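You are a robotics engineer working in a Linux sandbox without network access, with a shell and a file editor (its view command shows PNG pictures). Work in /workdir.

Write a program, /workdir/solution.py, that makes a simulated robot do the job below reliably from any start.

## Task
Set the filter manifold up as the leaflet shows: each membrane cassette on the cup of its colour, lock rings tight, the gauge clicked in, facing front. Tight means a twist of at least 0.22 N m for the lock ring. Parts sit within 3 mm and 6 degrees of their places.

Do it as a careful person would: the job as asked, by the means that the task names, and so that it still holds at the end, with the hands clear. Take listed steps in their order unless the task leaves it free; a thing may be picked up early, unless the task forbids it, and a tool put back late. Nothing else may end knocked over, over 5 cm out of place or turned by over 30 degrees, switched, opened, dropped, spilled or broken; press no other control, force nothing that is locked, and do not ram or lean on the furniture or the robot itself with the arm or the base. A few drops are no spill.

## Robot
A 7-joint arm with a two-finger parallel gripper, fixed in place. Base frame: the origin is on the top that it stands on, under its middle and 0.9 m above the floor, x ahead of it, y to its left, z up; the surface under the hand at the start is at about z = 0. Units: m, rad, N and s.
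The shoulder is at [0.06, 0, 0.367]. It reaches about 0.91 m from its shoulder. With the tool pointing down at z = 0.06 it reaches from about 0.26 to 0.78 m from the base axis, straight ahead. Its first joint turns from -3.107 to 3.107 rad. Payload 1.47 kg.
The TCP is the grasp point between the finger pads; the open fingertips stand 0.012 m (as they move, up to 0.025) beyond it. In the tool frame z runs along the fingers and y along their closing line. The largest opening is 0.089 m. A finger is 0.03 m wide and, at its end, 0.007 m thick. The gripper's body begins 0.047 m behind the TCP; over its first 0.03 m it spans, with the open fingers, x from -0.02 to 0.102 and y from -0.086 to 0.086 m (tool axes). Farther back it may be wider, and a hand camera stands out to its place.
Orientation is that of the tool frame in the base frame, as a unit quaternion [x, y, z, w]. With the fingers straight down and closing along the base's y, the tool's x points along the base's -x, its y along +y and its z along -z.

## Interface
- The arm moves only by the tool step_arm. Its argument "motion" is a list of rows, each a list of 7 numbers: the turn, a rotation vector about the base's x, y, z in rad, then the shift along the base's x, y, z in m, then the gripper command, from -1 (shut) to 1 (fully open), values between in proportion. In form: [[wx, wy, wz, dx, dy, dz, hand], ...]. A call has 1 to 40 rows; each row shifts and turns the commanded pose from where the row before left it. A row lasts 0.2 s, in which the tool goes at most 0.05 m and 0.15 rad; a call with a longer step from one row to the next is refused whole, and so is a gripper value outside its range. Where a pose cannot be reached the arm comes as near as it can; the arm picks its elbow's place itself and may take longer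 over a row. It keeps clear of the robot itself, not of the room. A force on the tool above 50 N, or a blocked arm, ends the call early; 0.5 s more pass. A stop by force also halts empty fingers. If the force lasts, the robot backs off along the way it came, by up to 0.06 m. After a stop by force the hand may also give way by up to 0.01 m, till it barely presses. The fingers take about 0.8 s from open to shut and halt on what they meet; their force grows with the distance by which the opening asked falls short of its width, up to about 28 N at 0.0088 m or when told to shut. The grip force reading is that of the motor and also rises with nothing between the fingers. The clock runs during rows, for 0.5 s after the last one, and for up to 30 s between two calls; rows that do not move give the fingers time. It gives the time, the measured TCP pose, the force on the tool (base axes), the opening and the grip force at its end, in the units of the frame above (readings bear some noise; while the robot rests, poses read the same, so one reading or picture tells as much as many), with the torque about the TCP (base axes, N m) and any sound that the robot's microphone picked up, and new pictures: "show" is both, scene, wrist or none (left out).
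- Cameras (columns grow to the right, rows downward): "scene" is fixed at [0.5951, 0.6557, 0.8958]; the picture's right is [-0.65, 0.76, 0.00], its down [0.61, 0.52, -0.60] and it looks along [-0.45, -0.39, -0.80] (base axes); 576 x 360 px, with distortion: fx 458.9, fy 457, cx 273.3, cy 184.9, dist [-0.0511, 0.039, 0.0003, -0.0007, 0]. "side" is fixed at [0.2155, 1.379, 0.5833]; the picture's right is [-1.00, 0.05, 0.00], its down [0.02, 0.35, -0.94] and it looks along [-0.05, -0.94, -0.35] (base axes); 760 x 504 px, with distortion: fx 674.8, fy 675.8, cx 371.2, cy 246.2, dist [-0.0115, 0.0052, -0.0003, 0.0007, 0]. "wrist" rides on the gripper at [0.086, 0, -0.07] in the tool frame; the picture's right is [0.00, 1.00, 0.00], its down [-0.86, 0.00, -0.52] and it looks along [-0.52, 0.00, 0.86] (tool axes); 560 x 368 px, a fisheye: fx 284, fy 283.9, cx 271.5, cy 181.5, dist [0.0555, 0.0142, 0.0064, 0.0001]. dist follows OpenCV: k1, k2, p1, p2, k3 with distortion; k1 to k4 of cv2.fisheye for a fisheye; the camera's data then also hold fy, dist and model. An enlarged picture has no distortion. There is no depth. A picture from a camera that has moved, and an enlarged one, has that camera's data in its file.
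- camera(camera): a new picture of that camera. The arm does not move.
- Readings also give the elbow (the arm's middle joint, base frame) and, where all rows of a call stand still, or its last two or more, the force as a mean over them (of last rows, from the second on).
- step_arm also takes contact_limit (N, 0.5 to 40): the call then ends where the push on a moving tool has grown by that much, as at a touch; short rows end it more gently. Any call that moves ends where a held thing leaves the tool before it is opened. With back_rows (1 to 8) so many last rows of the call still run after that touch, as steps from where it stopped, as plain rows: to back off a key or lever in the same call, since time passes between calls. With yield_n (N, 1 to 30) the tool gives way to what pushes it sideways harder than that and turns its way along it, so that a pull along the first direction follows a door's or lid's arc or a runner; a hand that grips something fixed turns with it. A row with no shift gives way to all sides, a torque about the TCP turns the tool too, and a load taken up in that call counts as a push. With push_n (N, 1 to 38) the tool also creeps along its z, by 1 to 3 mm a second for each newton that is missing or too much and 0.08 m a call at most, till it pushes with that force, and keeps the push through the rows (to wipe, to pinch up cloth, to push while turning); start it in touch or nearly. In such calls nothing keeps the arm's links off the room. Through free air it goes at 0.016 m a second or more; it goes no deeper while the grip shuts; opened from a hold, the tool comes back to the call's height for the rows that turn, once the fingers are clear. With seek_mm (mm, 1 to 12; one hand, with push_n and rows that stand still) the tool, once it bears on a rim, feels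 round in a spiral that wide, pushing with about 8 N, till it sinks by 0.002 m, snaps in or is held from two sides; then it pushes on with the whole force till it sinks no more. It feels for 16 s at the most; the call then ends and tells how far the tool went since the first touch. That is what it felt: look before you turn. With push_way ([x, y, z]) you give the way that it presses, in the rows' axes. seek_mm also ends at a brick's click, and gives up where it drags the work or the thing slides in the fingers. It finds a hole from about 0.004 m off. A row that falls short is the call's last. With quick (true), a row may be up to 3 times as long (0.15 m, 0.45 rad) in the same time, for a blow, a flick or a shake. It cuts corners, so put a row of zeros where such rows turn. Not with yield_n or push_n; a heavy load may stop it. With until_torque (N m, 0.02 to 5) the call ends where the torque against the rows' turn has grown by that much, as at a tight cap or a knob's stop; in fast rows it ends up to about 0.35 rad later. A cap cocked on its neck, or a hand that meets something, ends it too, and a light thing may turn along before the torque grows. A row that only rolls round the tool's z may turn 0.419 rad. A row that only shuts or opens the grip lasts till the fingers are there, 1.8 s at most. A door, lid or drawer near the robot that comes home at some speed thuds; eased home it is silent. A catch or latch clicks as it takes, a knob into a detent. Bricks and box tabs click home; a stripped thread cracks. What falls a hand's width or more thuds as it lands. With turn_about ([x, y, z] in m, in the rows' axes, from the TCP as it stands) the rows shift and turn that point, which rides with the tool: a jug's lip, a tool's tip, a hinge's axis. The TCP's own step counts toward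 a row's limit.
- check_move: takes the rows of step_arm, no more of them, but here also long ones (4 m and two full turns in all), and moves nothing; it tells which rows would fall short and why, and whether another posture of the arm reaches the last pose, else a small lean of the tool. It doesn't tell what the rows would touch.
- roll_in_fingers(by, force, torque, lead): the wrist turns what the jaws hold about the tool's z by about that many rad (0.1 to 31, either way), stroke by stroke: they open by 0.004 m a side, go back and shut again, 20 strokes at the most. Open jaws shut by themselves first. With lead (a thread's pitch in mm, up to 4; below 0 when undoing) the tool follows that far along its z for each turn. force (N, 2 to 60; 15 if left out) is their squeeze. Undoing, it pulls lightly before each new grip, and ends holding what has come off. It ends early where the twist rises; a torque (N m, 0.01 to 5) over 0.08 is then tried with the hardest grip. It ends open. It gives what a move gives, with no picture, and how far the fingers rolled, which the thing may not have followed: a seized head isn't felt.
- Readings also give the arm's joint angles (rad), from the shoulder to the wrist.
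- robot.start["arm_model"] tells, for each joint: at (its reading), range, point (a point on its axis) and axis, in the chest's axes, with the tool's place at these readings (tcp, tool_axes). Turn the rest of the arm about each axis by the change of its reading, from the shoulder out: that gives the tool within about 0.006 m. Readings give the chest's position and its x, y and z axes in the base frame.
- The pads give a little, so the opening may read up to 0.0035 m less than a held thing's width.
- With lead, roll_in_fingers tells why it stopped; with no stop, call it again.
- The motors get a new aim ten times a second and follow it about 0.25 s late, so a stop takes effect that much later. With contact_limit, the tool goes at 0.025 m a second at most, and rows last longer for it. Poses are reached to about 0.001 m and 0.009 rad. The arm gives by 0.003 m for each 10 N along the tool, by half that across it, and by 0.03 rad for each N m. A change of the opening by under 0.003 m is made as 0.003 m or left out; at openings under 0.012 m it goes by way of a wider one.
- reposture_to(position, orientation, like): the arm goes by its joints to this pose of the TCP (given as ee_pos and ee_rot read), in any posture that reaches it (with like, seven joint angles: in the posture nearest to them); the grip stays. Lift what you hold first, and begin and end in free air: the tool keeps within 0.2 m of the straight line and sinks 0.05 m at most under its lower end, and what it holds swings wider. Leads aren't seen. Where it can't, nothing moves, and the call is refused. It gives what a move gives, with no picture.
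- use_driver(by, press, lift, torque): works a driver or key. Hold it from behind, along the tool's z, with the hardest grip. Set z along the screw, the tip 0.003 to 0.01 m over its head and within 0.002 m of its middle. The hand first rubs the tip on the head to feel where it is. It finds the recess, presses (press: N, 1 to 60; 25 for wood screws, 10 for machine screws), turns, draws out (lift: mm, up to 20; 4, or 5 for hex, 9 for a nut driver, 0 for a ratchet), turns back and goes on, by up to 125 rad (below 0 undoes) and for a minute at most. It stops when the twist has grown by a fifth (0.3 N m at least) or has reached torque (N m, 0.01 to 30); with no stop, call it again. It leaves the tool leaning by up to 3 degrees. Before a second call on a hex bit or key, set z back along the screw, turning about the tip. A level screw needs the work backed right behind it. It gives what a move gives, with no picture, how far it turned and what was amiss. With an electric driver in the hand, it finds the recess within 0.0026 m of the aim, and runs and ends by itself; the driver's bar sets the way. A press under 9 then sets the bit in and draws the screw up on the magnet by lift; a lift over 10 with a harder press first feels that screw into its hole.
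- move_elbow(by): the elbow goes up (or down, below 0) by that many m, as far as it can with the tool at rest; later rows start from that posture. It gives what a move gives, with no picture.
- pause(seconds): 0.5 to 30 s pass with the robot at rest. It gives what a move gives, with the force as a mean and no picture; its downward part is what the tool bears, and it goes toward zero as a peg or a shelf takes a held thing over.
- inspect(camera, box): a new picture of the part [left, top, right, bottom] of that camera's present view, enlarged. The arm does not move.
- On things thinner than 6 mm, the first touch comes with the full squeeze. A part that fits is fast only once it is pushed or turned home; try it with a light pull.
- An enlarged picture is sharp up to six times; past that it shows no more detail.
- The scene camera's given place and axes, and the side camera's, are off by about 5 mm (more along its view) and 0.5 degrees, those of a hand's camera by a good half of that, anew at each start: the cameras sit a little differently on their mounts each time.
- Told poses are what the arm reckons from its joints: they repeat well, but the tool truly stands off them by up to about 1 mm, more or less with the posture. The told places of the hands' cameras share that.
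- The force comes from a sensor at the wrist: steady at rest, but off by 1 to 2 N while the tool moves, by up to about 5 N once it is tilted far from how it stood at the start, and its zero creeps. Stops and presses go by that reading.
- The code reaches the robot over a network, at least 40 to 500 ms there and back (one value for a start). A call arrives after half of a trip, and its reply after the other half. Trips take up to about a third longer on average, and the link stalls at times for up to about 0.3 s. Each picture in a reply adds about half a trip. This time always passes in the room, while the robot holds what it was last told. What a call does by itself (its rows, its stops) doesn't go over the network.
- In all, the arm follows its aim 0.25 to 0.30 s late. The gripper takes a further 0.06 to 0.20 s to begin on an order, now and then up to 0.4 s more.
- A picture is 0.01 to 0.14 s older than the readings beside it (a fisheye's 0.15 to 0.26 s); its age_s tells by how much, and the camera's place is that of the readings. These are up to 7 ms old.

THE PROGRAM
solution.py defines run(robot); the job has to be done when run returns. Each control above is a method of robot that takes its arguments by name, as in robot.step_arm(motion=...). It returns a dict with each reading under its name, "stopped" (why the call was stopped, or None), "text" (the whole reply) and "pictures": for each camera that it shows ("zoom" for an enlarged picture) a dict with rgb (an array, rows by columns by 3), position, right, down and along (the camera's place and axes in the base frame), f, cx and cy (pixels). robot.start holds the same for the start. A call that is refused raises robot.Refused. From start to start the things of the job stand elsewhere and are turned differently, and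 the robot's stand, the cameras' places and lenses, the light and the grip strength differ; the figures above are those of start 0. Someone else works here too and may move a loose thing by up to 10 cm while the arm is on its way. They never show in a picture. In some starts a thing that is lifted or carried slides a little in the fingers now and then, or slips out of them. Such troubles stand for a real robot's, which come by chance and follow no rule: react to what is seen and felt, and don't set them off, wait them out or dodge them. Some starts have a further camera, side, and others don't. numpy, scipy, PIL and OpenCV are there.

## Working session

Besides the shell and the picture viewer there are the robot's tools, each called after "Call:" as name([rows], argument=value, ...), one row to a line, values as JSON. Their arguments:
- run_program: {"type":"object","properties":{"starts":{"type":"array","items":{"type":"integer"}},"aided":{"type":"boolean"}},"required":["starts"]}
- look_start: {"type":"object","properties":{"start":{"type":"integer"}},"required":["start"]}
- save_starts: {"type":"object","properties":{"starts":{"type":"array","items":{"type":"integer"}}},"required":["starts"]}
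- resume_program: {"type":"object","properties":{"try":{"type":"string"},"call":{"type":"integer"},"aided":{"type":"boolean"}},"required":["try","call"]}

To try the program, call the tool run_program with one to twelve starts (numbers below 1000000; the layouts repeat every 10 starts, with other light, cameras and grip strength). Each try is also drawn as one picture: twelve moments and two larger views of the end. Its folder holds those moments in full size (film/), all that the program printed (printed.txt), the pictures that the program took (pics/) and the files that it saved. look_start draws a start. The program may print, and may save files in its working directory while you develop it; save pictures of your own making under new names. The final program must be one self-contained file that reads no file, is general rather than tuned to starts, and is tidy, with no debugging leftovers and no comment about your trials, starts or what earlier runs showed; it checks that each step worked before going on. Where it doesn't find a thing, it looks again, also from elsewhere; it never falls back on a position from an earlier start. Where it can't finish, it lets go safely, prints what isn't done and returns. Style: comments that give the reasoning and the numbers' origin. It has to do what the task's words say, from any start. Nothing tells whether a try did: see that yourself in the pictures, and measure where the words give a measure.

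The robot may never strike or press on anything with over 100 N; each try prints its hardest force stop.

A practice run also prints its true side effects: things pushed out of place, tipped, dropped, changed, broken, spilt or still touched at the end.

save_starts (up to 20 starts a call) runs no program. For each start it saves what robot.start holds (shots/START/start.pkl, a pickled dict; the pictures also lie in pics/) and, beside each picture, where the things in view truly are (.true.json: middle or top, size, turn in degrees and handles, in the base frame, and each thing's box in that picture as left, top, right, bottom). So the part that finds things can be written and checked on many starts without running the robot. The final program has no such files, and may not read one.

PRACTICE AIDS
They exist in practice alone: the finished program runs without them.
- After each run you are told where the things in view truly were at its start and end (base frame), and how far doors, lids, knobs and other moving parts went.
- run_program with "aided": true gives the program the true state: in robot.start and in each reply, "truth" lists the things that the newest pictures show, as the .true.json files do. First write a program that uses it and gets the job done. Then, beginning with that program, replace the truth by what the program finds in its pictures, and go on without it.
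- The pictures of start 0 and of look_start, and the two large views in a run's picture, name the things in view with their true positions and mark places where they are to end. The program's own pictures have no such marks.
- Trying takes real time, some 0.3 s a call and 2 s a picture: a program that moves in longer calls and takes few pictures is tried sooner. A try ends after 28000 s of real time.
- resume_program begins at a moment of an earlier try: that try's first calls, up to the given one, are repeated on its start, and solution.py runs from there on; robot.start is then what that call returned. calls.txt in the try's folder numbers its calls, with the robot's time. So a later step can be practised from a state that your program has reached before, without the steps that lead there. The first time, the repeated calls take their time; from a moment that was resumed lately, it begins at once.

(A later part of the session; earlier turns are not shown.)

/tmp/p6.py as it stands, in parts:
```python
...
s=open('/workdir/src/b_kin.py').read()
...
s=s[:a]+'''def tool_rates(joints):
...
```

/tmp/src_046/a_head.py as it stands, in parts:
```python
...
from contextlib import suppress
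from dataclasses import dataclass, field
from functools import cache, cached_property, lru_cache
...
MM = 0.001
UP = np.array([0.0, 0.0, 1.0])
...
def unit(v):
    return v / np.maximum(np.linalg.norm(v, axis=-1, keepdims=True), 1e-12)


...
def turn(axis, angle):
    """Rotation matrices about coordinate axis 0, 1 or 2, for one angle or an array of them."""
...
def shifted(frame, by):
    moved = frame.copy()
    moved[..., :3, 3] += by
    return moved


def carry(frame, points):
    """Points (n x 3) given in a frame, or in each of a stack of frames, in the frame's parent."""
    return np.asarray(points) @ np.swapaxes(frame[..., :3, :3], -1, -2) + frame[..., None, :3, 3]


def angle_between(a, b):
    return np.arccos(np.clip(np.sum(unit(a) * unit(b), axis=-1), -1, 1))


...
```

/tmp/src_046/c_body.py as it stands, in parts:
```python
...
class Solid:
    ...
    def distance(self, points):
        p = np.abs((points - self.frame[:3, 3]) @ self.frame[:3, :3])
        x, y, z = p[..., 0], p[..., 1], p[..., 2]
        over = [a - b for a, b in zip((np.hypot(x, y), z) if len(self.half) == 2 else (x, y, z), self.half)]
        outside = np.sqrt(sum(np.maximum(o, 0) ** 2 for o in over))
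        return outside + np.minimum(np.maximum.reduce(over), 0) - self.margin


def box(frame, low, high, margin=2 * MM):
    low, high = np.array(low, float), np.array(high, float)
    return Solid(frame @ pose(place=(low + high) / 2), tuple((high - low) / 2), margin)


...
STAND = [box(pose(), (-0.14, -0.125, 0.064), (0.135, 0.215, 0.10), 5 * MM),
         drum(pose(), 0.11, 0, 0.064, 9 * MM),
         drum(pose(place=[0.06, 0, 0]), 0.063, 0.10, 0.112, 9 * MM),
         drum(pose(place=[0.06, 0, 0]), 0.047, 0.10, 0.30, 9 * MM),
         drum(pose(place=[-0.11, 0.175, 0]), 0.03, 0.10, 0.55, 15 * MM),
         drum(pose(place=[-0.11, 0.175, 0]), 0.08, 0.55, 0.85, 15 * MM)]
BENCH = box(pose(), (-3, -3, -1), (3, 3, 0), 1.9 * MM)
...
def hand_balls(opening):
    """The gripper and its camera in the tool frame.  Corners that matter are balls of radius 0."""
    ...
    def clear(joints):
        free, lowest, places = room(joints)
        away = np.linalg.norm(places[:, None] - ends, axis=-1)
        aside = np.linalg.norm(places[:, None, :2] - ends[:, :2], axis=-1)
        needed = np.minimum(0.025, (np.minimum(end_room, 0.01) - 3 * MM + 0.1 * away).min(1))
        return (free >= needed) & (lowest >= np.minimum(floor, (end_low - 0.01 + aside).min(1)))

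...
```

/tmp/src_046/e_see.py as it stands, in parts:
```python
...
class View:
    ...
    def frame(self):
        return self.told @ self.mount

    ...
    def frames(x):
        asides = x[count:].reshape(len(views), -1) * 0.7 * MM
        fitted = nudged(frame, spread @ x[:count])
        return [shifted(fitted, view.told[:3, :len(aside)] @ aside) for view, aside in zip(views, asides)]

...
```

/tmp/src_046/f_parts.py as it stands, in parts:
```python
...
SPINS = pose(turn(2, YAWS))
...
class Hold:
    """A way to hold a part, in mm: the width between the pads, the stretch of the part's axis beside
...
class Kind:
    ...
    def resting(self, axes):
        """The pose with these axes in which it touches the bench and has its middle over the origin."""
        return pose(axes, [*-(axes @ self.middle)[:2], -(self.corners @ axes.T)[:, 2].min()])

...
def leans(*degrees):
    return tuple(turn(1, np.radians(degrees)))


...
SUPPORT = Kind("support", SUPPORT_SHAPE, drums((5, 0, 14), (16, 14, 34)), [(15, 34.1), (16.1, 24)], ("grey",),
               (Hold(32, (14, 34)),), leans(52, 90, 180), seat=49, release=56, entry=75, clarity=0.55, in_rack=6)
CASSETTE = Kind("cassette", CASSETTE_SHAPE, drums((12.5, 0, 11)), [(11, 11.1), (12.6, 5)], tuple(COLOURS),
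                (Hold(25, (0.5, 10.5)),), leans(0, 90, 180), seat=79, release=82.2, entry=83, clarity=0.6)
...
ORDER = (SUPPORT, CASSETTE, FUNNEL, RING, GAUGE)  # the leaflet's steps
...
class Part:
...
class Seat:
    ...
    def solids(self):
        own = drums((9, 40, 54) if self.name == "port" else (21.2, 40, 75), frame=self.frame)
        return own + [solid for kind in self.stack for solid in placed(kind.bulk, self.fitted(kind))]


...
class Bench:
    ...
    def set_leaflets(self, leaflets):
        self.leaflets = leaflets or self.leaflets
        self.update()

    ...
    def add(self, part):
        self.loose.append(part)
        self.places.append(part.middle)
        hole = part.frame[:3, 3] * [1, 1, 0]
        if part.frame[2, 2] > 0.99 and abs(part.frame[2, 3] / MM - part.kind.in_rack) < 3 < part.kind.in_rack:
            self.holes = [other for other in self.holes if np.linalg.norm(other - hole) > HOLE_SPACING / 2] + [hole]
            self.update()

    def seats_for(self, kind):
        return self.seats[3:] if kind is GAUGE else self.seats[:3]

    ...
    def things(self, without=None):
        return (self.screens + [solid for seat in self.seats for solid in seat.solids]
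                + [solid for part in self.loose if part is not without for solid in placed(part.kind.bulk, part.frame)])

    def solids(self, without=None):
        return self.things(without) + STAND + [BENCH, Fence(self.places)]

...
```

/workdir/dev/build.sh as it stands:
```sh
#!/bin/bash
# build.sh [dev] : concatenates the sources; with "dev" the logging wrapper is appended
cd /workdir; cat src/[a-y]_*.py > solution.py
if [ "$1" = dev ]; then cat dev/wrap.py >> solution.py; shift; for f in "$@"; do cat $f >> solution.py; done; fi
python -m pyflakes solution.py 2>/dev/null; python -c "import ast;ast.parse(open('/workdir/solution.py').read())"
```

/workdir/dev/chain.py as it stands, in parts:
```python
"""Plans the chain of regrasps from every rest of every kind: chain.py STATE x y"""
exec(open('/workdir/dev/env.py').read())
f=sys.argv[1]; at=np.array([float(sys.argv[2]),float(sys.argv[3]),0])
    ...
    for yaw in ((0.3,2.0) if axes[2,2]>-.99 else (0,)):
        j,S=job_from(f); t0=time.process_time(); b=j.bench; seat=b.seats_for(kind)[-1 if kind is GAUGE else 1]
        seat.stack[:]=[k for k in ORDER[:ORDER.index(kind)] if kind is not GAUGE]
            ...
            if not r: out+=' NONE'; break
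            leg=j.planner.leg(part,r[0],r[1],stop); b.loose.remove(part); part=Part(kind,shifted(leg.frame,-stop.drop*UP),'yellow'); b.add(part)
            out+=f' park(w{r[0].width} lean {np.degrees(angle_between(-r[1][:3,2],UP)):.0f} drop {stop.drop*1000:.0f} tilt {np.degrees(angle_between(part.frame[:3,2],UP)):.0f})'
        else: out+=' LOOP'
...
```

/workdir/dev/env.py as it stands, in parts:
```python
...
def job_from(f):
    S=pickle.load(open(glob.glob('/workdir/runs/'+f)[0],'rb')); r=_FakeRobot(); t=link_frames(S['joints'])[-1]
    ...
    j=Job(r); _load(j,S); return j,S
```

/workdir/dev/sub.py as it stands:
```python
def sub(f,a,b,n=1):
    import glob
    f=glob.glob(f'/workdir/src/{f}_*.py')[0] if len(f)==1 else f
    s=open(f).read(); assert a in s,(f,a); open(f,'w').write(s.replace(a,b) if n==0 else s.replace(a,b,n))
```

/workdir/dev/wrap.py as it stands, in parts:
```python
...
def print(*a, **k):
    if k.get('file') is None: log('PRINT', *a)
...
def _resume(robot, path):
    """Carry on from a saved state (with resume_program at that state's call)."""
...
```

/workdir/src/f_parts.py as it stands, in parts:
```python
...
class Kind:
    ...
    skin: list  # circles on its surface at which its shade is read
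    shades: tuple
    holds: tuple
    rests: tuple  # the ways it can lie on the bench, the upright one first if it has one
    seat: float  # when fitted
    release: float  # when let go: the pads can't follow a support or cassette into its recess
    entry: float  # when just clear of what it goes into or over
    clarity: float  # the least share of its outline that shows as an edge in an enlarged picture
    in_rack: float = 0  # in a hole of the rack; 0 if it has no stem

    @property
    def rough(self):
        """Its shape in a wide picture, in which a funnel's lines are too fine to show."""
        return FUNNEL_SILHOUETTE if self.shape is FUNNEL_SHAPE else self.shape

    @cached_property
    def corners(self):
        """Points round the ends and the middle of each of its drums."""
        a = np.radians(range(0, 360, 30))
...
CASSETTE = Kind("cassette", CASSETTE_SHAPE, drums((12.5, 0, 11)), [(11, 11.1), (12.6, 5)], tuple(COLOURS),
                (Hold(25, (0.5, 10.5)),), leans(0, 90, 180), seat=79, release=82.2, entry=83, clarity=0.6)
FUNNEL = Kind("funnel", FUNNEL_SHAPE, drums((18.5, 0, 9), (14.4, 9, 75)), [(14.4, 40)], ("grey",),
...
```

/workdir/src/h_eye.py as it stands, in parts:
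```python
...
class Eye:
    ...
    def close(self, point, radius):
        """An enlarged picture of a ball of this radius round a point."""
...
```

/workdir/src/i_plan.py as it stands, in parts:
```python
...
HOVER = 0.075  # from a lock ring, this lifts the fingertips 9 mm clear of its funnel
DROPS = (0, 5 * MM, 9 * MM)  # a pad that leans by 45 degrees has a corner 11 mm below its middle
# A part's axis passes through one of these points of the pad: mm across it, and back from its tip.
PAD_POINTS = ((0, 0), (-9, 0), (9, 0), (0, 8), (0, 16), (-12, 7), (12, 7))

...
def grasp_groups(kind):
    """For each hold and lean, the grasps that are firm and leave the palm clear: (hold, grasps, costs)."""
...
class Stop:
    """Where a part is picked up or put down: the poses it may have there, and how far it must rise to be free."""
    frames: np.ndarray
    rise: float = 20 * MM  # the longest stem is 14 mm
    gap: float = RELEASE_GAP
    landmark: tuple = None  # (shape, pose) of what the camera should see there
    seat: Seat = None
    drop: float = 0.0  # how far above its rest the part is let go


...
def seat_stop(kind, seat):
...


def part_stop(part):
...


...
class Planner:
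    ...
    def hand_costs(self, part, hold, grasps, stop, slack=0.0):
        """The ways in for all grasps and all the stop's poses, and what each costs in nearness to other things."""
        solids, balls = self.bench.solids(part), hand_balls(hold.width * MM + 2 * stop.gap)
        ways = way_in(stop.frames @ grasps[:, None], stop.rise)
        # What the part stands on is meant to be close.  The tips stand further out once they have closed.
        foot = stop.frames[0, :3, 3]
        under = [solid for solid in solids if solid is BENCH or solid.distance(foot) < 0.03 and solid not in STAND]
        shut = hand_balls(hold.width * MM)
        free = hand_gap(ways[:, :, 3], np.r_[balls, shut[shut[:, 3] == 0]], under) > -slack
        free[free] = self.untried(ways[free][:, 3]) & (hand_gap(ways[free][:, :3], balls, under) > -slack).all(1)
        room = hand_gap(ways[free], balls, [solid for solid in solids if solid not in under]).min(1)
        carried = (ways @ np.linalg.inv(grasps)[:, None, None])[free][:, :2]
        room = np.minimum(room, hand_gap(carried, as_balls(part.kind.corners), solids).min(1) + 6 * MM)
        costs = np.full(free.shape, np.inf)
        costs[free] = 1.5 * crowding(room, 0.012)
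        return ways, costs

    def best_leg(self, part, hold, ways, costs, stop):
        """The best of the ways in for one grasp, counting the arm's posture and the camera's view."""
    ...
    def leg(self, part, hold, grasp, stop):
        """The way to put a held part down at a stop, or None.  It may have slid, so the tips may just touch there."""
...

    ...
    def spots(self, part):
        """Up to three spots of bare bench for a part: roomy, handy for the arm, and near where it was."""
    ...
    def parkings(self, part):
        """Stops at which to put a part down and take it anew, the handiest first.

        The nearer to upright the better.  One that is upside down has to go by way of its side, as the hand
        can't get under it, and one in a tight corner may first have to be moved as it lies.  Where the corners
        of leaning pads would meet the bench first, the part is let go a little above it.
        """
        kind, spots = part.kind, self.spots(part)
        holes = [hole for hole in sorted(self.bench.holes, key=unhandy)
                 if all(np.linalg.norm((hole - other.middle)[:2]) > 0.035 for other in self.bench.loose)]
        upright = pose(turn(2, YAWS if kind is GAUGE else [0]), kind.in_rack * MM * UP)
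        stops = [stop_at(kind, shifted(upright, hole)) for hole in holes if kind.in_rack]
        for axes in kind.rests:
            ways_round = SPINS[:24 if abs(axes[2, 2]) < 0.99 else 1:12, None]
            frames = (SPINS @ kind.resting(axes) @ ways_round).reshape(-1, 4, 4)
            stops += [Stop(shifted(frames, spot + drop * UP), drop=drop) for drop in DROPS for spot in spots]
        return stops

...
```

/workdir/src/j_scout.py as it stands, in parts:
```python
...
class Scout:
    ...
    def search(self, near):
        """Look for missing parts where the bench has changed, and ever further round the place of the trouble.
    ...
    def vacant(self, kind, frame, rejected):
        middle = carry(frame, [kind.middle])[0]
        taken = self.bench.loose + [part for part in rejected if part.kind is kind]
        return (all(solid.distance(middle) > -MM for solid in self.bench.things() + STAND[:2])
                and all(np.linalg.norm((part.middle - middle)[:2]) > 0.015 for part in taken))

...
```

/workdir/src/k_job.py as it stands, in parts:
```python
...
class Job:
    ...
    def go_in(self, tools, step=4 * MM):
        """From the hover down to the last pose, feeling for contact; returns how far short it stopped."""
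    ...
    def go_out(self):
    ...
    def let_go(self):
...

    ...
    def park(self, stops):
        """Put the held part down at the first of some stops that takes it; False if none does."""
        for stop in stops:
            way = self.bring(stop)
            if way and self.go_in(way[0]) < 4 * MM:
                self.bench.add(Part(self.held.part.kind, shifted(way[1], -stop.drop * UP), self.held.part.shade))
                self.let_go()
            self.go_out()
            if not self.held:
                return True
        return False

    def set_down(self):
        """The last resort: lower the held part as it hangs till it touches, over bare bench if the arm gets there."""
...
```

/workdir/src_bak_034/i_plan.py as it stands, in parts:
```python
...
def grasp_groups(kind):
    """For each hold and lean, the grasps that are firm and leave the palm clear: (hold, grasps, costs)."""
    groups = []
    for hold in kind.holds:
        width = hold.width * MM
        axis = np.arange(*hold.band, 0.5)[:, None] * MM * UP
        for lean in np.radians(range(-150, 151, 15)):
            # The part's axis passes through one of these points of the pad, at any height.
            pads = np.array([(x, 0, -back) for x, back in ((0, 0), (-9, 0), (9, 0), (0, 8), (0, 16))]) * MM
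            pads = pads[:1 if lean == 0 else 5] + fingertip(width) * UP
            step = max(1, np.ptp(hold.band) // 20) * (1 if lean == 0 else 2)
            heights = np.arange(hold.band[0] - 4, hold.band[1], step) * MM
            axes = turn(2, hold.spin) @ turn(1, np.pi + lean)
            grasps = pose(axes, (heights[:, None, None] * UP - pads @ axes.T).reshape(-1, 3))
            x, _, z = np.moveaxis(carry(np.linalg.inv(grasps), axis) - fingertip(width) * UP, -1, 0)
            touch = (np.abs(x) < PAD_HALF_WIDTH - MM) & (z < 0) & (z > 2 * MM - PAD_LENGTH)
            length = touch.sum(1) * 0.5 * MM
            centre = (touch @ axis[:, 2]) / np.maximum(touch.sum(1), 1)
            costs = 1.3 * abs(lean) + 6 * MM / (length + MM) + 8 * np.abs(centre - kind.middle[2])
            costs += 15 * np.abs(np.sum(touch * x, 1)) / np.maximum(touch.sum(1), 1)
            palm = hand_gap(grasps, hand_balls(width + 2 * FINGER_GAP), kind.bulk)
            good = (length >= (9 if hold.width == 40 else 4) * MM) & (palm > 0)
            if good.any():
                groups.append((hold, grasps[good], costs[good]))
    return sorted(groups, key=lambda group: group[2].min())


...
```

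```bash
cd /workdir; cat > /tmp/t1.py <<'EOF'
exec(open('/workdir/dev/env.py').read())
j,S=job_from('046_start53/s01[0-9][0-9].pkl'); b=j.bench; kind=CASSETTE; seat=b.seats[1]; seat.stack[:]=[SUPPORT]
at=np.array([.4,-.3,0]); b.loose=[p for p in b.loose if ORDER.index(p.kind)>1 and np.linalg.norm((p.middle-at)[:2])>.06]
print([ (s.name,s.frame[:3,3]) for s in b.seats])
part=Part(kind,shifted(kind.resting(turn(2,.3)@kind.rests[1]),at),'yellow'); b.add(part)
P=j.planner
for hold,grasps,costs in grasp_groups(kind):
    l=np.degrees(angle_between(-grasps[0,:3,2],UP))*np.sign(-grasps[0,0,2]+1e-9)
    a=P.hand_costs(part,hold,grasps,part_stop(part)); c=P.hand_costs(part,hold,grasps,seat_stop(kind,seat))
    u=P.hand_costs(part,hold,grasps,Stop(shifted(SPINS,at+.009*UP)))
    fa,fc,fu=[np.isfinite(x[1]).any(1) for x in (a,c,u)]
    out=''
    for i in np.flatnonzero(fa&fc)[:3]:
        out+=f' [{P.best_leg(part,hold,a[0][i],a[1][i],part_stop(part)).cost:.1f} {P.best_leg(part,hold,c[0][i],c[1][i],seat_stop(kind,seat)).cost:.1f}]'
    print(f'{l:.0f}',len(grasps),fa.sum(),fc.sum(),fu.sum(),'both',(fa&fc).sum(),(fa&fu).sum(),out)
EOF
python /tmp/t1.py
```

```text
[('blue', array([0.3024, 0.1715, 0.    ])), ('yellow', array([ 0.3099,  0.0815, -0.0001])), ('red', array([ 0.3174, -0.0085, -0.0001])), ('port', array([ 0.3218, -0.0603, -0.    ]))]
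0 10 0 3 10 both 0 0 
-15 43 0 1 20 both 0 0 
15 43 0 1 20 both 0 0 
-30 41 0 0 14 both 0 0 
30 43 0 2 16 both 0 0 
-45 42 7 0 12 both 0 0 
45 41 6 0 12 both 0 0 
-60 39 13 0 0 both 0 0 
60 39 13 0 9 both 0 0 
-75 38 17 1 0 both 0 0 
75 38 17 1 0 both 0 0 
-90 25 18 0 0 both 0 0 
90 24 17 1 0 both 1 0  [0.4 inf]
-105 34 16 0 0 both 0 0 
105 34 16 0 0 both 0 0 
-120 34 13 0 0 both 0 0 
120 34 13 0 0 both 0 0 
-135 34 0 0 0 both 0 0 
135 34 10 0 0 both 0 0 
-150 35 0 0 0 both 0 0 
150 35 0 0 0 both 0 0 
```

```bash
cd /workdir; cat > /tmp/e2.py <<'EOF'
exec(open('/workdir/dev/sub.py').read())
sub('i','''DROPS = (0, 5 * MM, 9 * MM)  # a pad that leans by 45 degrees has a corner 11 mm below its middle
''','')
sub('i',''', (0, 16), (-12, 7), (12, 7))''',''', (0, 16))''')
sub('i','''    drop: float = 0.0  # how far above its rest the part is let go
''','''    steady: bool = True  # the part stays as it is when let go
''')
sub('i','''        for axes in kind.rests:
''','''        for axes in sorted(kind.rests + kind.tipped, key=lambda axes: -axes[2, 2]):
''')
sub('i','''            stops += [Stop(shifted(frames, spot + drop * UP), drop=drop) for drop in DROPS for spot in spots]
''','''            stops += [Stop(shifted(frames, spot + drop * UP), steady=not drop and any(axes is a for a in kind.rests))
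                      for drop in (0, 5 * MM) for spot in spots]
''')
sub('f','''    in_rack: float = 0  # in a hole of the rack; 0 if it has no stem
''','''    in_rack: float = 0  # in a hole of the rack; 0 if it has no stem
    tipped: tuple = ()  # ways to let it go from which it falls to a rest that is nearer to upright
''')
sub('f','''(Hold(25, (0.5, 10.5)),), leans(0, 90, 180), seat=79, release=82.2, entry=83, clarity=0.6)''',
'''(Hold(25, (0.5, 10.5)),), leans(0, 90, 180), seat=79, release=82.2, entry=83, clarity=0.6,
                tipped=leans(45, 105))  # it balances on its edges at 66 and 114 degrees''')
sub('k','''            if way and self.go_in(way[0]) < 4 * MM:
                self.bench.add(Part(self.held.part.kind, shifted(way[1], -stop.drop * UP), self.held.part.shade))
                self.let_go()
            self.go_out()
            if not self.held:
                return True
''','''            if way and self.go_in(way[0]) < 4 * MM:
                if stop.steady:
                    self.bench.add(Part(self.held.part.kind, way[1], self.held.part.shade))
                self.let_go()
            self.go_out()
            if not self.held:
                self.scout.search(way[1][:3, 3])
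                return True
''')
sub('dev/chain.py','''b.loose.remove(part); part=Part(kind,shifted(leg.frame,-stop.drop*UP),'yellow'); b.add(part)''',
'''b.loose.remove(part); F=leg.frame; t=np.degrees(angle_between(F[:3,2],UP)); drop=carry(F,kind.corners)[:,2].min()
            if not stop.steady:
                rest={45:0,105:90}.get(round(t),t); ax=F[:3,:3]
                if rest!=t: ax=Rotation.from_rotvec(unit(np.cross(F[:3,2],UP))*np.radians(t-rest)).as_matrix()@ax
                F=shifted(kind.resting(ax),carry(F,[kind.middle])[0]*[1,1,0])
            part=Part(kind,F,'yellow'); b.add(part)''')
sub('dev/chain.py','''lean {np.degrees(angle_between(-r[1][:3,2],UP)):.0f} drop {stop.drop*1000:.0f} tilt {np.degrees(angle_between(part.frame[:3,2],UP)):.0f})''','''leans {np.degrees(angle_between(-r[2].tools[-1][:3,2],UP)):.0f}/{np.degrees(angle_between(-leg.tools[-1][:3,2],UP)):.0f} drop {drop*1000:.0f} tilt {t:.0f})''')
EOF
python /tmp/e2.py; (python dev/chain.py 046_start56/s0318.pkl .357 .171 cassette > /tmp/c1.txt 2>&1 &) ; python dev/chain.py '046_start53/s01[0-9][0-9].pkl' .40 -.30 cassette; sleep 30; cat /tmp/c1.txt
```

```text
cassette tilt 90 yaw 0.3: park(w25 leans 33/15 drop 0 tilt 45) seat(w25 lean 0) 7s
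cassette tilt 90 yaw 2.0: park(w25 leans 47/0 drop 0 tilt 45) seat(w25 lean 0) 6s
cassette tilt 180 yaw 0: park(w25 leans 45/30 drop 5 tilt 105) park(w25 leans 15/30 drop 0 tilt 45) seat(w25 lean 0) 23s
cassette tilt 90 yaw 0.3: park(w25 leans 0/0 drop 0 tilt 90) park(w25 leans 47/0 drop 0 tilt 45) seat(w25 lean 15) 17s
cassette tilt 90 yaw 2.0: NONE 22s
cassette tilt 180 yaw 0: NONE 16s
```

```bash
cd /workdir; grep -n "def find_leaflets" -A42 src/g_survey.py; cat > /tmp/t1.py <<'EOF'
exec(open('/workdir/dev/env.py').read())
j,S=job_from('046_start56/s0318.pkl'); b=j.bench; kind=CASSETTE; seat=b.seats[1]
at=np.array([.357,.171,0]); b.loose=[p for p in b.loose if ORDER.index(p.kind)>1 and np.linalg.norm((p.middle-at)[:2])>.06]
print([ (s.name,s.frame[:3,3]) for s in b.seats])
for s in b.things():
    d=s.distance(at+.005*UP)
    if d<.12: print(round(float(d),4),s.frame[:3,3],s.frame[:3,0],np.array(s.half),s.margin)
part=Part(kind,shifted(kind.resting(kind.rests[2]),at),'yellow'); b.add(part)
P=j.planner; print(len(P.refused),P.spots(part))
for hold,grasps,costs in grasp_groups(kind):
    l=np.degrees(angle_between(-grasps[0,:3,2],UP))*np.sign(-grasps[0,0,2]+1e-9)
    a=P.hand_costs(part,hold,grasps,part_stop(part))
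    fa=np.isfinite(a[1]).any(1)
    out=''
    for i in np.flatnonzero(fa)[:3]:
        out+=f' [{P.best_leg(part,hold,a[0][i],a[1][i],part_stop(part)).cost:.1f}]'
    if fa.any(): print(f'{l:.0f}',len(grasps),fa.sum(),out)
EOF
python /tmp/t1.py; grep -h -i leaflet runs/046_start56/log.txt | head -3
```

```text
44:def find_leaflets(views):
45-    """Solids for the leaflets: sheets of 420 x 300 mm that stand on the bench."""
46-    def beside(low, high):
47-        x, y, _ = carry(np.linalg.inv(frame), points).T
48-        return (np.abs(y) < 0.05) & (x > low) & (x < high)
49-
50-    solids, (points, eyes) = [], triangulate(views)
51-    left = (points[:, 2] > 0.03) & (points[:, 2] < 0.28)
52-    while True:
53-        points, eyes = points[left], eyes[left]
54-        frame, patch = sheet_through(points)
55-        if len(patch) < 20:
56-            return solids
57-        frame, patch = sheet_through(points[beside(patch[0, 0] - 0.03, patch[-1, 0] + 0.03)])  # strays skew it
58-        ends = np.searchsorted(patch[:, 0], patch[:, 0] + 0.42)
59-        first = np.argmax(ends - np.arange(len(ends)))
60-        low, high = np.percentile(patch[first:ends[first], 0], [1, 99])
61-        unseen = np.clip(0.42 - (high - low), 0.015, 0.06)
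62-        left = ~beside(low - 0.1, high + 0.1)
63-        if np.sum(patch[:, 2] > 0.11) >= max(8, 0.15 * len(patch)):  # only a leaflet is that tall
64-            solids.append(box(frame, (low - unseen, 0, 0), (high + unseen, 0.1, 0.3), 10 * MM))
65-            left &= ~blocks(solids[-1], eyes + unit(points - eyes), eyes)  # its look-alike panels give false points
66-
67-
68-# The bench is mapped in 5 mm cells and searched in squares of 10 x 10 cells, as far as the arm reaches.
69-MAP = np.stack(np.meshgrid(np.arange(-50, 200), np.arange(-190, 190), [2], indexing="ij"), -1)[:, :, 0] * 5 * MM
70-
71-
72-def squares(cells):
73-    rest = cells.shape[2:]
74-    return cells.reshape(len(cells) // 10, 10, -1, 10, *rest).swapaxes(1, 2).reshape(-1, 100, *rest)
75-
76-
77-SPOTS = squares(MAP).mean(1) * [1, 1, 0]
78-
79-
80-def clutter(views):
81-    """How strong the edges are in each cell: under 0.2 on bare bench, over 0.5 on things, NaN if unseen."""
82-    total, weight = np.zeros(MAP.shape[:2]), np.zeros(MAP.shape[:2])
83-    for view in views:
84-        nearness = view.shows(MAP.reshape(-1, 3)).reshape(total.shape) / np.sum((MAP - view.eye) ** 2, -1)
85-        strength = sample(view.edges(1.4)[0], view.project(MAP))[..., 0]
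86-        total += nearness * np.minimum(np.sqrt(strength) / 0.08, 1)
[('blue', array([ 0.2418,  0.1669, -0.    ])), ('yellow', array([ 0.2307,  0.0773, -0.0001])), ('red', array([ 0.2193, -0.0122,  0.    ])), ('port', array([ 0.2131, -0.0638,  0.    ]))]
0.0957 [0.2307 0.0773 0.0219] [-0.1244 -0.9922  0.    ] [0.155 0.016 0.022] 0.002
0.1171 [0.2512 0.2411 0.0289] [-0.1244 -0.9922  0.    ] [0.01  0.005 0.009] 0.002
0.0638 [0.2462 0.2014 0.0089] [-0.1244 -0.9922  0.    ] [0.013 0.048 0.009] 0.002
0.0077 [0.5022 0.1296 0.109 ] [ 0.2334 -0.9724  0.    ] [0.2245 0.05   0.15  ] 0.01
0.0983 [0.2418 0.1669 0.0575] [-0.1244 -0.9922  0.    ] [0.0212 0.0175] 0.002
0.1167 [0.2418 0.1669 0.056 ] [-0.1244 -0.9922  0.    ] [0.005 0.007] 0.002
0.1129 [0.2418 0.1669 0.073 ] [-0.1244 -0.9922  0.    ] [0.016 0.01 ] 0.002
0 [array([0.03, 0.45, 0.  ]), array([ 0.37, -0.33,  0.  ]), array([-0.01,  0.33,  0.  ])]
[129 209s] take_stock missing [0, 0, 0, 0, 0] leaflets 1 (31s)
[318 495s] take_stock missing [0, 0, 0, 0, 0] leaflets 1 (21s)
```

```bash
cd /workdir; sed -n 1,30p src/a_head.py; cat > /tmp/e3.py <<'EOF'
exec(open('/workdir/dev/sub.py').read())
sub('i','''        # What the part stands on is meant to be close.  The tips stand further out once they have closed.
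        foot = stop.frames[0, :3, 3]
        under = [solid for solid in solids if solid is BENCH or solid.distance(foot) < 0.03 and solid not in STAND]
        shut = hand_balls(hold.width * MM)
''','''        # What the part stands on or has rolled against can't be kept well clear.
        foot = stop.frames[0, :3, 3]
        near = [solid for solid in solids if solid is BENCH or solid.distance(foot) < 0.03 and solid not in STAND]
        under = [replace(solid, margin=min(solid.margin, 2 * MM)) for solid in near]
        shut = hand_balls(hold.width * MM)  # the tips stand further out once they have closed
''')
sub('i','''[solid for solid in solids if solid not in under]).min(1)''','''[solid for solid in solids if solid not in near]).min(1)''')
sub('j','''all(solid.distance(middle) > -MM for solid in''','''all(solid.distance(middle) + solid.margin > MM for solid in''')
sub('a','from dataclasses import dataclass, field','from dataclasses import dataclass, field, replace')
EOF
python /tmp/e3.py; python dev/chain.py 046_start56/s0318.pkl .357 .171 cassette
```

```text
"""Set up the three-cup filter manifold in the leaflet's order.

The wrist camera surveys the bench; then supports, cassettes, funnels, lock rings and the gauge are
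fitted one by one.  Each part is measured just before it is gripped, again in the fingers, and once
more on its seat.  Lengths are in metres and angles in radians unless a name or comment says mm.
"""
import copy
import heapq
from contextlib import suppress
from dataclasses import dataclass, field
from functools import cache, cached_property, lru_cache
from itertools import combinations, permutations

import cv2
import numpy as np
from scipy.optimize import least_squares
from scipy.spatial.transform import Rotation

MM = 0.001
UP = np.array([0.0, 0.0, 1.0])


class Failed(Exception):
    """A step did not work; the text says which and why."""


class Slipped(Failed):
    """The part in the fingers got away."""


cassette tilt 90 yaw 0.3: park(w25 leans 21/60 drop 0 tilt 45) seat(w25 lean 15) 7s
cassette tilt 90 yaw 2.0: park(w25 leans 21/30 drop 0 tilt 45) seat(w25 lean 15) 7s
cassette tilt 180 yaw 0: park(w25 leans 45/30 drop 5 tilt 105) park(w25 leans 15/30 drop 0 tilt 45) seat(w25 lean 15) 21s
```

```bash
cd /workdir; cat > /tmp/e4.py <<'EOF'
exec(open('/workdir/dev/sub.py').read())
sub('i','''        # What the part stands on or has rolled against can't be kept well clear.
        foot = stop.frames[0, :3, 3]
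        near = [solid for solid in solids if solid is BENCH or solid.distance(foot) < 0.03 and solid not in STAND]
        under = [replace(solid, margin=min(solid.margin, 2 * MM)) for solid in near]
''','''        # What the part stands on, or has rolled against, is bound to be close.
        foot = stop.frames[0, :3, 3]
        under = [solid for solid in solids if solid is BENCH or solid.distance(foot) < 0.03 and solid not in STAND]
''')
sub('i','''[solid for solid in solids if solid not in near]).min(1)''','''[solid for solid in solids if solid not in under]).min(1)''')
sub('a','from dataclasses import dataclass, field, replace','from dataclasses import dataclass, field')
sub('g','''            solids.append(box(frame, (low - unseen, 0, 0), (high + unseen, 0.1, 0.3), 10 * MM))
''','''            solids.append(box(frame, (low - unseen, 0, 0.05), (high + unseen, 0.1, 0.3), 10 * MM))
            solids.append(box(frame, (low - unseen, 0, 0), (high + unseen, 0.1, 0.3)))  # parts roll up to its foot
''')
sub('dev/chain.py','''seat=b.seats_for(kind)[-1''','''b.set_leaflets([s for l in b.leaflets for s in (box(l.frame,-np.array(l.half)+[0,0,.05],l.half,10*MM),box(l.frame,-np.array(l.half),l.half))]); seat=b.seats_for(kind)[-1''')
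EOF
python /tmp/e4.py; grep -n "def sheet_through" -A22 src/g_survey.py; (python dev/chain.py 046_start56/s0318.pkl .345 .171 support,funnel,gauge,'lock ring' > /tmp/c1.txt 2>&1 &) ;python dev/chain.py 046_start56/s0318.pkl .357 .171 cassette; sleep 100; cat /tmp/c1.txt
```

```text
27:def sheet_through(points):
28-    """The plane through the most points that leans back by 28 degrees, as a leaflet does, with x along its foot.
29-
30-    Also returns, in its frame and by rising x, the largest patch of points on it with no gap wider than a panel.
31-    """
32-    lean, yaws, lines = np.radians(28), np.radians(np.arange(0, 360, 1.5)), np.arange(0.15, 1.0, 0.004)
33-    # For each way of facing, every point votes for the line on which its sheet would stand.
34-    feet = np.c_[-np.sin(yaws), np.cos(yaws), np.full(len(yaws), -np.tan(lean))] @ points.T
35-    votes = np.array([np.convolve(np.histogram(row, lines)[0], [1, 2, 3, 2, 1], "same") for row in feet])
36-    facing, line = np.unravel_index(votes.argmax(), votes.shape)
37-    frame = pose(turn(2, yaws[facing])) @ pose(turn(0, -lean), [0, lines[line] + 0.002, 0])
38-    local = carry(np.linalg.inv(frame), points)
39-    local = local[np.abs(local[:, 1]) < 0.012]
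40-    local = local[np.argsort(local[:, 0])]
41-    return frame, max(np.split(local, np.flatnonzero(np.diff(local[:, 0]) > 0.09) + 1), key=len)
42-
43-
44-def find_leaflets(views):
45-    """Solids for the leaflets: sheets of 420 x 300 mm that stand on the bench."""
46-    def beside(low, high):
47-        x, y, _ = carry(np.linalg.inv(frame), points).T
48-        return (np.abs(y) < 0.05) & (x > low) & (x < high)
49-
cassette tilt 90 yaw 0.3: park(w25 leans 30/75 drop 5 tilt 45) seat(w25 lean 15) 8s
cassette tilt 90 yaw 2.0: park(w25 leans 21/30 drop 0 tilt 45) seat(w25 lean 15) 6s
cassette tilt 180 yaw 0: park(w25 leans 45/30 drop 5 tilt 105) park(w25 leans 15/30 drop 0 tilt 45) seat(w25 lean 15) 20s
support tilt 52 yaw 0.3: seat(w32 lean 60) 2s
support tilt 52 yaw 2.0: seat(w32 lean 15) 2s
support tilt 90 yaw 0.3: park(w32 leans 15/38 drop 0 tilt 52) seat(w32 lean 45) 9s
support tilt 90 yaw 2.0: seat(w32 lean 60) 2s
support tilt 180 yaw 0: park(w32 leans 45/45 drop 0 tilt 90) seat(w32 lean 75) 17s
funnel tilt 94 yaw 0.3: seat(w29 lean 75) 1s
funnel tilt 94 yaw 2.0: seat(w29 lean 60) 4s
funnel tilt 180 yaw 0: park(w29 leans 60/26 drop 0 tilt 94) seat(w29 lean 45) 30s
gauge tilt 90 yaw 0.3: NONE 13s
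gauge tilt 90 yaw 2.0: park(w40 leans 15/15 drop 0 tilt 90) park(w40 leans 60/30 drop 8 tilt 0) seat(w20 lean 15) 7s
gauge tilt 112 yaw 0.3: park(w20 leans 7/7 drop 0 tilt 112) park(w20 leans 67/45 drop 8 tilt 0) seat(w20 lean 15) 19s
gauge tilt 112 yaw 2.0: park(w20 leans 52/60 drop 8 tilt 0) seat(w20 lean 15) 4s
gauge tilt 90 yaw 0.3: NONE 13s
gauge tilt 90 yaw 2.0: park(w40 leans 15/15 drop 0 tilt 90) park(w40 leans 60/30 drop 8 tilt 0) seat(w20 lean 45) 8s
lock ring tilt 90 yaw 0.3: seat(w52 lean 75) 3s
```

```bash
cd /workdir; cat dev/wrap.py; ls runs/046_start56/*.pkl | grep -v '/v' | tr '\n' ' '; grep -n -i "refused" runs/046_start56/log.txt | head; sed -n '312,322p' runs/046_start56/calls.txt | cut -c1-160; grep -n "^\[31[0-9]" runs/046_start56/log.txt | cut -c1-200 | tail -8
```

```text
# ======== development wrapper ========
import pickle, sys, time, traceback, os
np.set_printoptions(precision=1, suppress=True, linewidth=200)
_T0 = time.time(); _LOG = open('log.txt', 'w'); _G = dict(n=0, truth={}, pics=0, last=[], job=None, t=0)
def log(*a): print(f"[{_G['n']} {_G['t']:.0f}s]", *a, file=_LOG, flush=True)
def _moved(T):
    """Logs things that are found at a new place (or tilt) while they aren't near the hand."""
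    job = _G['job']; tcp = job.arm.tool[:3, 3] if job else np.zeros(3)
    for t in T:
        c = np.array(t['centre']); seen = _G['truth'].setdefault(t['name'], [])
        if job and job.held and np.linalg.norm(c - tcp) < .07 and t['name'].endswith(job.held.part.kind.name): continue
        if not any(np.linalg.norm(c - o) < .003 for o in seen):
            if _G['n'] > 60: log('   TRUTH', t['name'], c * 1000, 'tilt', t.get('tilt'), 'yaw', t.get('yaw'))
            seen.append(c)
class _Proxy:
    def __init__(s, r): s._r = r; s.start = r.start; s.Refused = r.Refused
    def __getattr__(s, name):
        f = getattr(s._r, name)
        def call(**k):
            _G['n'] += 1
            if time.process_time() > _G.get('cpu', 1200) or _G['n'] > _G.get('calls', 1800) or time.time() - _T0 > 6000: raise RuntimeError('practice limit')
            try: r = f(**k)
            except s.Refused as e:
                log('REFUSED', name, str(e)[:150], (np.round(_G['job'].arm.joints, 2).tolist(), np.round(k['like'], 2).tolist()) if 'like' in k else ''); raise
            _G['t'] = r.get('time_s', _G['t'])
            if r.get('truth'): _G['last'] = r['truth']; _moved(r['truth'])
            if 'tq' in _G and name == 'step_arm': _G['tq'].append(f"{np.sum(k['motion'], 0)[2]:.2f}:{r['ft_torque'][2]:.2f}" + ('!' if r['stopped'] else ''))
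            if r.get('stopped') or r.get('heard'): log('  ', name, 'stop:', str(r.get('stopped'))[:60], 'heard', r.get('heard'), 'F', r.get('wrist_force'), 'z', r.get('ee_pos', [0]*3)[2])
            return r
        return call
def _true(frame, shape):
    kind = next((k for k in ORDER if k.shape is shape), None)
    if not kind: return ''
    mid = carry(frame, [kind.middle])[0]
    T = [t for t in _G['last'] if t['name'].endswith(kind.name)]
    if not T: return kind.name
    t = min(T, key=lambda t: np.linalg.norm(mid - t['centre']))
    return f"{kind.name} err {(mid - t['centre']) * 1000} truetilt {t.get('tilt')}"
_dev = Eye.developed
def _developed(s, picture):
    v = _dev(s, picture); _G['pics'] += 1; v.no = _G['pics']
    who = [f.name for f in traceback.extract_stack()[:-1]][-3:]
    p = dict(picture, position=v.told[:3, 3], w=s.arm.width, mount=s.mount.copy(), truth=_G['last'], who=who, call=_G['n'], tool=s.arm.tool)
    p['rgb'] = cv2.imencode('.png', picture['rgb'])[1]
    pickle.dump(p, open(f'v{v.no:03d}.pkl', 'wb'))
    return v
Eye.developed = _developed
_refine = refine
_FITS = []
def refine(views, shape, frame, spread, others=()):
    f, q = _refine(views, shape, frame, spread, others)
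    who = [x.name for x in traceback.extract_stack()[:-1]][-2:]
    _FITS.append(dict(views=[getattr(v, 'no', 0) for v in views], who=who, start=frame, frame=f, q=q, kind=next((k.name for k in ORDER if k.shape is shape), len(shape))))
    if who[-1] not in ('calibrate', 'locate_held') and who[0] not in ('locate_held', 'locate_askew', 'locate_fallen') and who[0] != '<listcomp>' and who[-1] != '<listcomp>':
        log('   fit', '/'.join(who), [getattr(v, 'no', 0) for v in views], f'q {q:.2f} at', f[:3, 3] * 1000, f'tilt {np.degrees(angle_between(f[:3, 2], UP)):.1f}', _true(f, shape))
    return f, q
def _logged(name):
    f = globals()[name]
    def g(views, kind, *a):
        t = time.process_time(); r = f(views, kind, *a); V = views if isinstance(views, list) else [views]
        extra = f'moved {(r[0] - a[0])[:3, 3] * 1000}' if name == 'locate_held' else f'at {r[0][:3, 3] * 1000}'
        log('  ', name, [getattr(v, 'no', 0) for v in V], f'q {r[1]:.2f}', extra, f'tilt {np.degrees(angle_between(r[0][:3, 2], UP)):.1f}', _true(r[0], kind.shape), f'({time.process_time() - t:.0f}s)'); return r
    globals()[name] = g
for _n in ('locate_held', 'locate_fallen', 'locate_askew'): _logged(_n)
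def _trace(cls, name, show=lambda s, a, r: ''):
    f = getattr(cls, name)
    def g(s, *a, **k):
        t = time.process_time(); r = f(s, *a, **k)
        log(name, show(s, a, r), f'({time.process_time() - t:.0f}s)'); return r
    setattr(cls, name, g)
_trace(Eye, 'calibrate', lambda s, a, r: f'{len(a[0])} mount {s.mount[:3, 3] * 1000} {rotation_vector(s.mount[:3, :3]) * 1000} places {(r * 1000).round(1).tolist()}')
_trace(Scout, 'sweep', lambda s, a, r: len(r))
_trace(Scout, 'circle', lambda s, a, r: f'{a[0] * 1000} views {[v.no for v in r]}')
_trace(Scout, 'candidates', lambda s, a, r: f'{a[1].name} spots {len(a[2])} {[(carry(f, [a[1].middle])[0] * 1000).round().tolist() + [round(np.degrees(angle_between(f[:3, 2], UP)))] for f in r]}')
_trace(Scout, 'take_stock', lambda s, a, r: f'missing {[s.bench.missing(k) for k in ORDER]} leaflets {len(s.bench.leaflets)}')
def _part(r): return f'{r.kind.name} {r.shade} mid {r.middle * 1000} tilt {np.degrees(angle_between(r.frame[:3, 2], UP)):.1f} {_true(r.frame, r.kind.shape)}' if r else None
_trace(Scout, 'confirm', lambda s, a, r: _part(r))
_trace(Scout, 'look_on', lambda s, a, r: f'{a[0].name} {a[1].name} sits {a[1] in a[0].stack} {_part(r)} local {(np.linalg.inv(a[0].frame) @ r.frame)[:3, 3] * 1000 if r else 0}')
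_trace(Planner, 'transfer', lambda s, a, r: f'{a[0].kind.name} ' + (f'lean {np.degrees(angle_between(-r[1][:3, 2], UP)):.0f} width {r[0].width} cost {r[2].cost:.1f}' if r else 'NONE') + (' seat' if a[2].seat else f' park {a[2].frames[0, :3, 3] * 1000}'))
_trace(Planner, 'stroke', lambda s, a, r: f'{np.degrees(r[1]):.0f}' if r else 'NONE')
_trace(Job, 'go_in', lambda s, a, r: f"short {r * 1000:.1f} F {s.arm.state['wrist_force']} miss {(s.arm.tool - a[0][-1])[:2, 3] * 1000}")
_trace(Job, 'squeeze', lambda s, a, r: f"w {s.arm.width} F {s.arm.state['wrist_force']}")
_trace(Job, 'press', lambda s, a, r: f"{r} sunk {(a[0] - s.arm.tool)[2, 3] * 1000:.1f} F {s.arm.state['wrist_force']}")
_trace(Job, 'travel', lambda s, a, r: f"{r} dev {np.abs(s.arm.joints - a[0]).max():.2f}")
_screw = Job.screw
def _screw2(s, start, angle):
    _G['tq'] = []
    try: r = _screw(s, start, angle); return r
    finally: log('screw', locals().get('r'), ' '.join(_G.pop('tq')))
Job.screw = _screw2
_print = print
def print(*a, **k):
    if k.get('file') is None: log('PRINT', *a)
    _print(*a, **k)
_run = run
def run(robot):
    _G['job'] = None
    try: (globals().get('experiment') or _run)(_Proxy(robot))
    except Exception: log(traceback.format_exc()); _print(traceback.format_exc()[-200:])
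    finally: pickle.dump(_FITS, open('fits.pkl', 'wb')); log('cpu', time.process_time(), 'real', time.time() - _T0)
def _state(job):
    b = job.bench
    return dict(call=_G['n'], mount=job.eye.mount, drifts=job.eye.drifts[-20:], leaflets=[(s.frame, s.half, s.margin) for s in b.leaflets],
                seats=[(s.name, s.frame, [k.name for k in s.stack], s.fast) for s in b.seats], loose=[(p.kind.name, p.frame, p.shade) for p in b.loose],
                places=b.places, holes=b.holes, bare=b.bare, clutter=np.float16(job.scout.background), joints=job.arm.joints, opening=job.arm.opening,
                held=job.held and (job.held.part.kind.name, job.held.part.frame, job.held.part.shade, job.held.part.kind.holds.index(job.held.hold), job.held.grasp),
                lens={k: v for k, v in job.eye.lens.items() if k != 'rgb'}, refused=job.planner.refused, way_out=job.way_out, aim=job.arm.aim)
def _load(job, S):
    b, K = job.bench, {k.name: k for k in ORDER}
    job.eye.mount[:] = S['mount']; job.eye.drifts = list(S['drifts']); b.leaflets[:] = [Solid(*s) for s in S['leaflets']]
    b.seats = [Seat(n, f, [K[k] for k in st], fast) for n, f, st, fast in S['seats']]; b.loose = [Part(K[k], f, s) for k, f, s in S['loose']]
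    b.places, b.holes, b.bare, job.scout.background = list(S['places']), list(S['holes']), S['bare'], np.float64(S['clutter'])
    job.way_out = list(S['way_out']); job.arm.aim = S['aim']; job.arm.opening = S['opening']; b.update()
    if S['held']:
        k, f, s, h, g = S['held']; job.held = Held(Part(K[k], f, s), K[k].holds[h], g); job.arm.holding = job.arm.width
_fit = Job.fit
def _fit2(s, kind, seat):
    _G['job'] = s; log('=== fit', kind.name, seat.name); pickle.dump(_state(s), open(f"s{_G['n']:04d}.pkl", 'wb')); return _fit(s, kind, seat)
Job.fit = _fit2
_regain = Job.regain
def _regain2(s, place, kind, seat):
    log('=== regain', place * 1000); pickle.dump(dict(_state(s), place=place), open(f"r{_G['n']:04d}.pkl", 'wb')); return _regain(s, place, kind, seat)
Job.regain = _regain2
_travel = Job.travel
def _travel2(s, joints, tool):
    r = _travel(s, joints, tool)
    if not r: pickle.dump(dict(_state(s), goal=joints), open(f"noway{_G['n']:04d}.pkl", 'wb'))
    return r
Job.travel = _travel2
def _resume(robot, path):
    """Carry on from a saved state (with resume_program at that state's call)."""
    S = pickle.load(open(path, 'rb'))
    def survey(scout):
        job = _G['job']; _load(job, S)
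        if 'place' in S: job.regain(S['place'], *job.bench.steps_left()[0])
    Scout.survey = survey; _run(robot)
_init = Job.__init__
def _init2(s, robot): _init(s, robot); _G['job'] = s
Job.__init__ = _init2
runs/046_start56/fits.pkl runs/046_start56/r0266.pkl runs/046_start56/r0318.pkl runs/046_start56/r0322.pkl runs/046_start56/r0326.pkl runs/046_start56/r0330.pkl runs/046_start56/r0334.pkl runs/046_start56/r0338.pkl runs/046_start56/r0342.pkl runs/046_start56/r0346.pkl runs/046_start56/r0350.pkl runs/046_start56/s0129.pkl runs/046_start56/s0160.pkl runs/046_start56/s0190.pkl runs/046_start56/s0219.pkl runs/046_start56/s0246.pkl runs/046_start56/s0318.pkl runs/046_start56/s0322.pkl runs/046_start56/s0326.pkl runs/046_start56/s0330.pkl runs/046_start56/s0334.pkl runs/046_start56/s0338.pkl runs/046_start56/s0342.pkl runs/046_start56/s0346.pkl runs/046_start56/s0350.pkl runs/046_start56/s0354.pkl 133:[261 395s] REFUSED reposture_to it found no way there; nothing moved ([0.55, 0.13, 0.09, 2.18, -1.5, -0.12, -1.44], [-0.03, -0.25, 0.13, 2.42, -2.92, -1.17, -2.51])
134:[262 395s] REFUSED reposture_to it found no way there; nothing moved ([0.55, 0.13, 0.09, 2.18, -1.5, -0.12, -1.44], [0.26, -0.06, 0.11, 2.3, -2.21, -0.65, -1.97])
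312 488.8 s pause
313 488.9 s inspect
314 493.6 s reposture_to
315 494.7 s pause
316 494.7 s inspect
317 502.9 s reposture_to
318 504.0 s pause
319 504.0 s inspect
320 504.3 s inspect
321 509.2 s reposture_to
322 510.3 s pause
186:[318 495s] transfer cassette NONE park [ 30. 450.   0.] (1s)
187:[318 495s] transfer cassette NONE park [ 370. -330.    0.] (1s)
188:[318 495s] transfer cassette NONE park [-10. 330.   0.] (1s)
189:[318 495s] transfer cassette NONE park [ 24.5 450.   12.5] (1s)
190:[318 495s] transfer cassette NONE park [ 364.5 -330.    12.5] (1s)
191:[318 495s] transfer cassette NONE park [-15.5 330.   12.5] (1s)
192:[318 495s] PRINT cassette (yellow): no grasp was found that brings the part to its seat
193:[318 495s] === regain [318.9 235.3 127. ]
```

```bash
cd /workdir; cat > /tmp/x56.py <<'EOF'
_load0 = _load
def _load(job, S):
    _load0(job, S); b = job.bench
    b.set_leaflets([s for l in b.leaflets for s in (box(l.frame,-np.array(l.half)+[0,0,.05],l.half,10*MM),box(l.frame,-np.array(l.half),l.half))])
def experiment(robot):
    _G['calls'] = 330
    _resume(robot, '/workdir/runs/046_start56/s0318.pkl')
EOF
dev/build.sh dev /tmp/x56.py
```

```text
(no output)
```

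Call:
resume_program(try="046_start56", call=316, aided=true)

```text
start 56: the program ran to its end; ended at 1069 s after 330 calls; force stops 0; side effects: pm funnel yellow is still touched; picture: runs/047_start56/film.png
truly, at the start (base frame, m): filter manifold middle [0.232, 0.087, 0.038], turned -97.0 degrees; filter support middle [0.108, -0.162, 0.023], turned -114.0 degrees; blue membrane cassette middle [0.196, 0.378, 0.006], turned -78.0 degrees; filter funnel middle [0.243, 0.307, 0.038], turned -98.0 degrees; filter support middle [0.084, -0.217, 0.023], turned -114.0 degrees; yellow membrane cassette middle [0.256, 0.434, 0.006], turned -104.0 degrees; filter funnel middle [0.361, 0.415, 0.038], turned -92.0 degrees; filter support middle [0.06, -0.272, 0.023], turned -114.0 degrees; red membrane cassette middle [0.097, 0.258, 0.006], turned -119.0 degrees; filter funnel middle [0.226, 0.501, 0.038], turned -79.0 degrees; lock ring middle [0.376, -0.169, 0.016], turned -65.0 degrees; lock ring middle [0.214, -0.18, 0.016], turned -74.0 degrees; lock ring middle [0.223, -0.315, 0.016], turned -99.0 degrees; vacuum gauge middle [0.036, -0.327, 0.04], turned -114.0 degrees; filter manifold leaflet middle [0.482, 0.124, 0.133], turned -76.0 degrees
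truly, at the end (base frame, m): filter manifold middle [0.232, 0.087, 0.038], turned -97.0 degrees; filter support middle [0.22, -0.012, 0.066], turned -1.0 degrees; blue membrane cassette middle [0.242, 0.167, 0.084], turned -96.0 degrees; filter funnel middle [0.22, -0.013, 0.121], turned 98.0 degrees; filter support middle [0.23, 0.077, 0.066], turned 6.0 degrees; yellow membrane cassette middle [0.23, 0.078, 0.084], turned 20.0 degrees; filter funnel middle [0.23, 0.078, 0.121], turned 137.0 degrees; filter support middle [0.242, 0.167, 0.066], turned 79.0 degrees; red membrane cassette middle [0.22, -0.012, 0.084], turned 54.0 degrees; filter funnel middle [0.242, 0.167, 0.121], turned -132.0 degrees; lock ring middle [0.242, 0.167, 0.084], turned -34.0 degrees; lock ring middle [0.214, -0.18, 0.016], turned -74.0 degrees; lock ring middle [0.231, 0.078, 0.09], turned -87.0 degrees; vacuum gauge middle [0.036, -0.327, 0.04], turned -114.0 degrees; filter manifold leaflet middle [0.482, 0.124, 0.133], turned -76.0 degrees; stem holder middle [0.072, -0.244, 0.01], turned -114.0 degrees
cassette (yellow): the part is not seen where it was
or('practice limit')
                                                                                                                 ^^^^^^^^^^^^^^^^^^^^^^^^^^^^^^^^^^^^
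RuntimeError: practice limit
```

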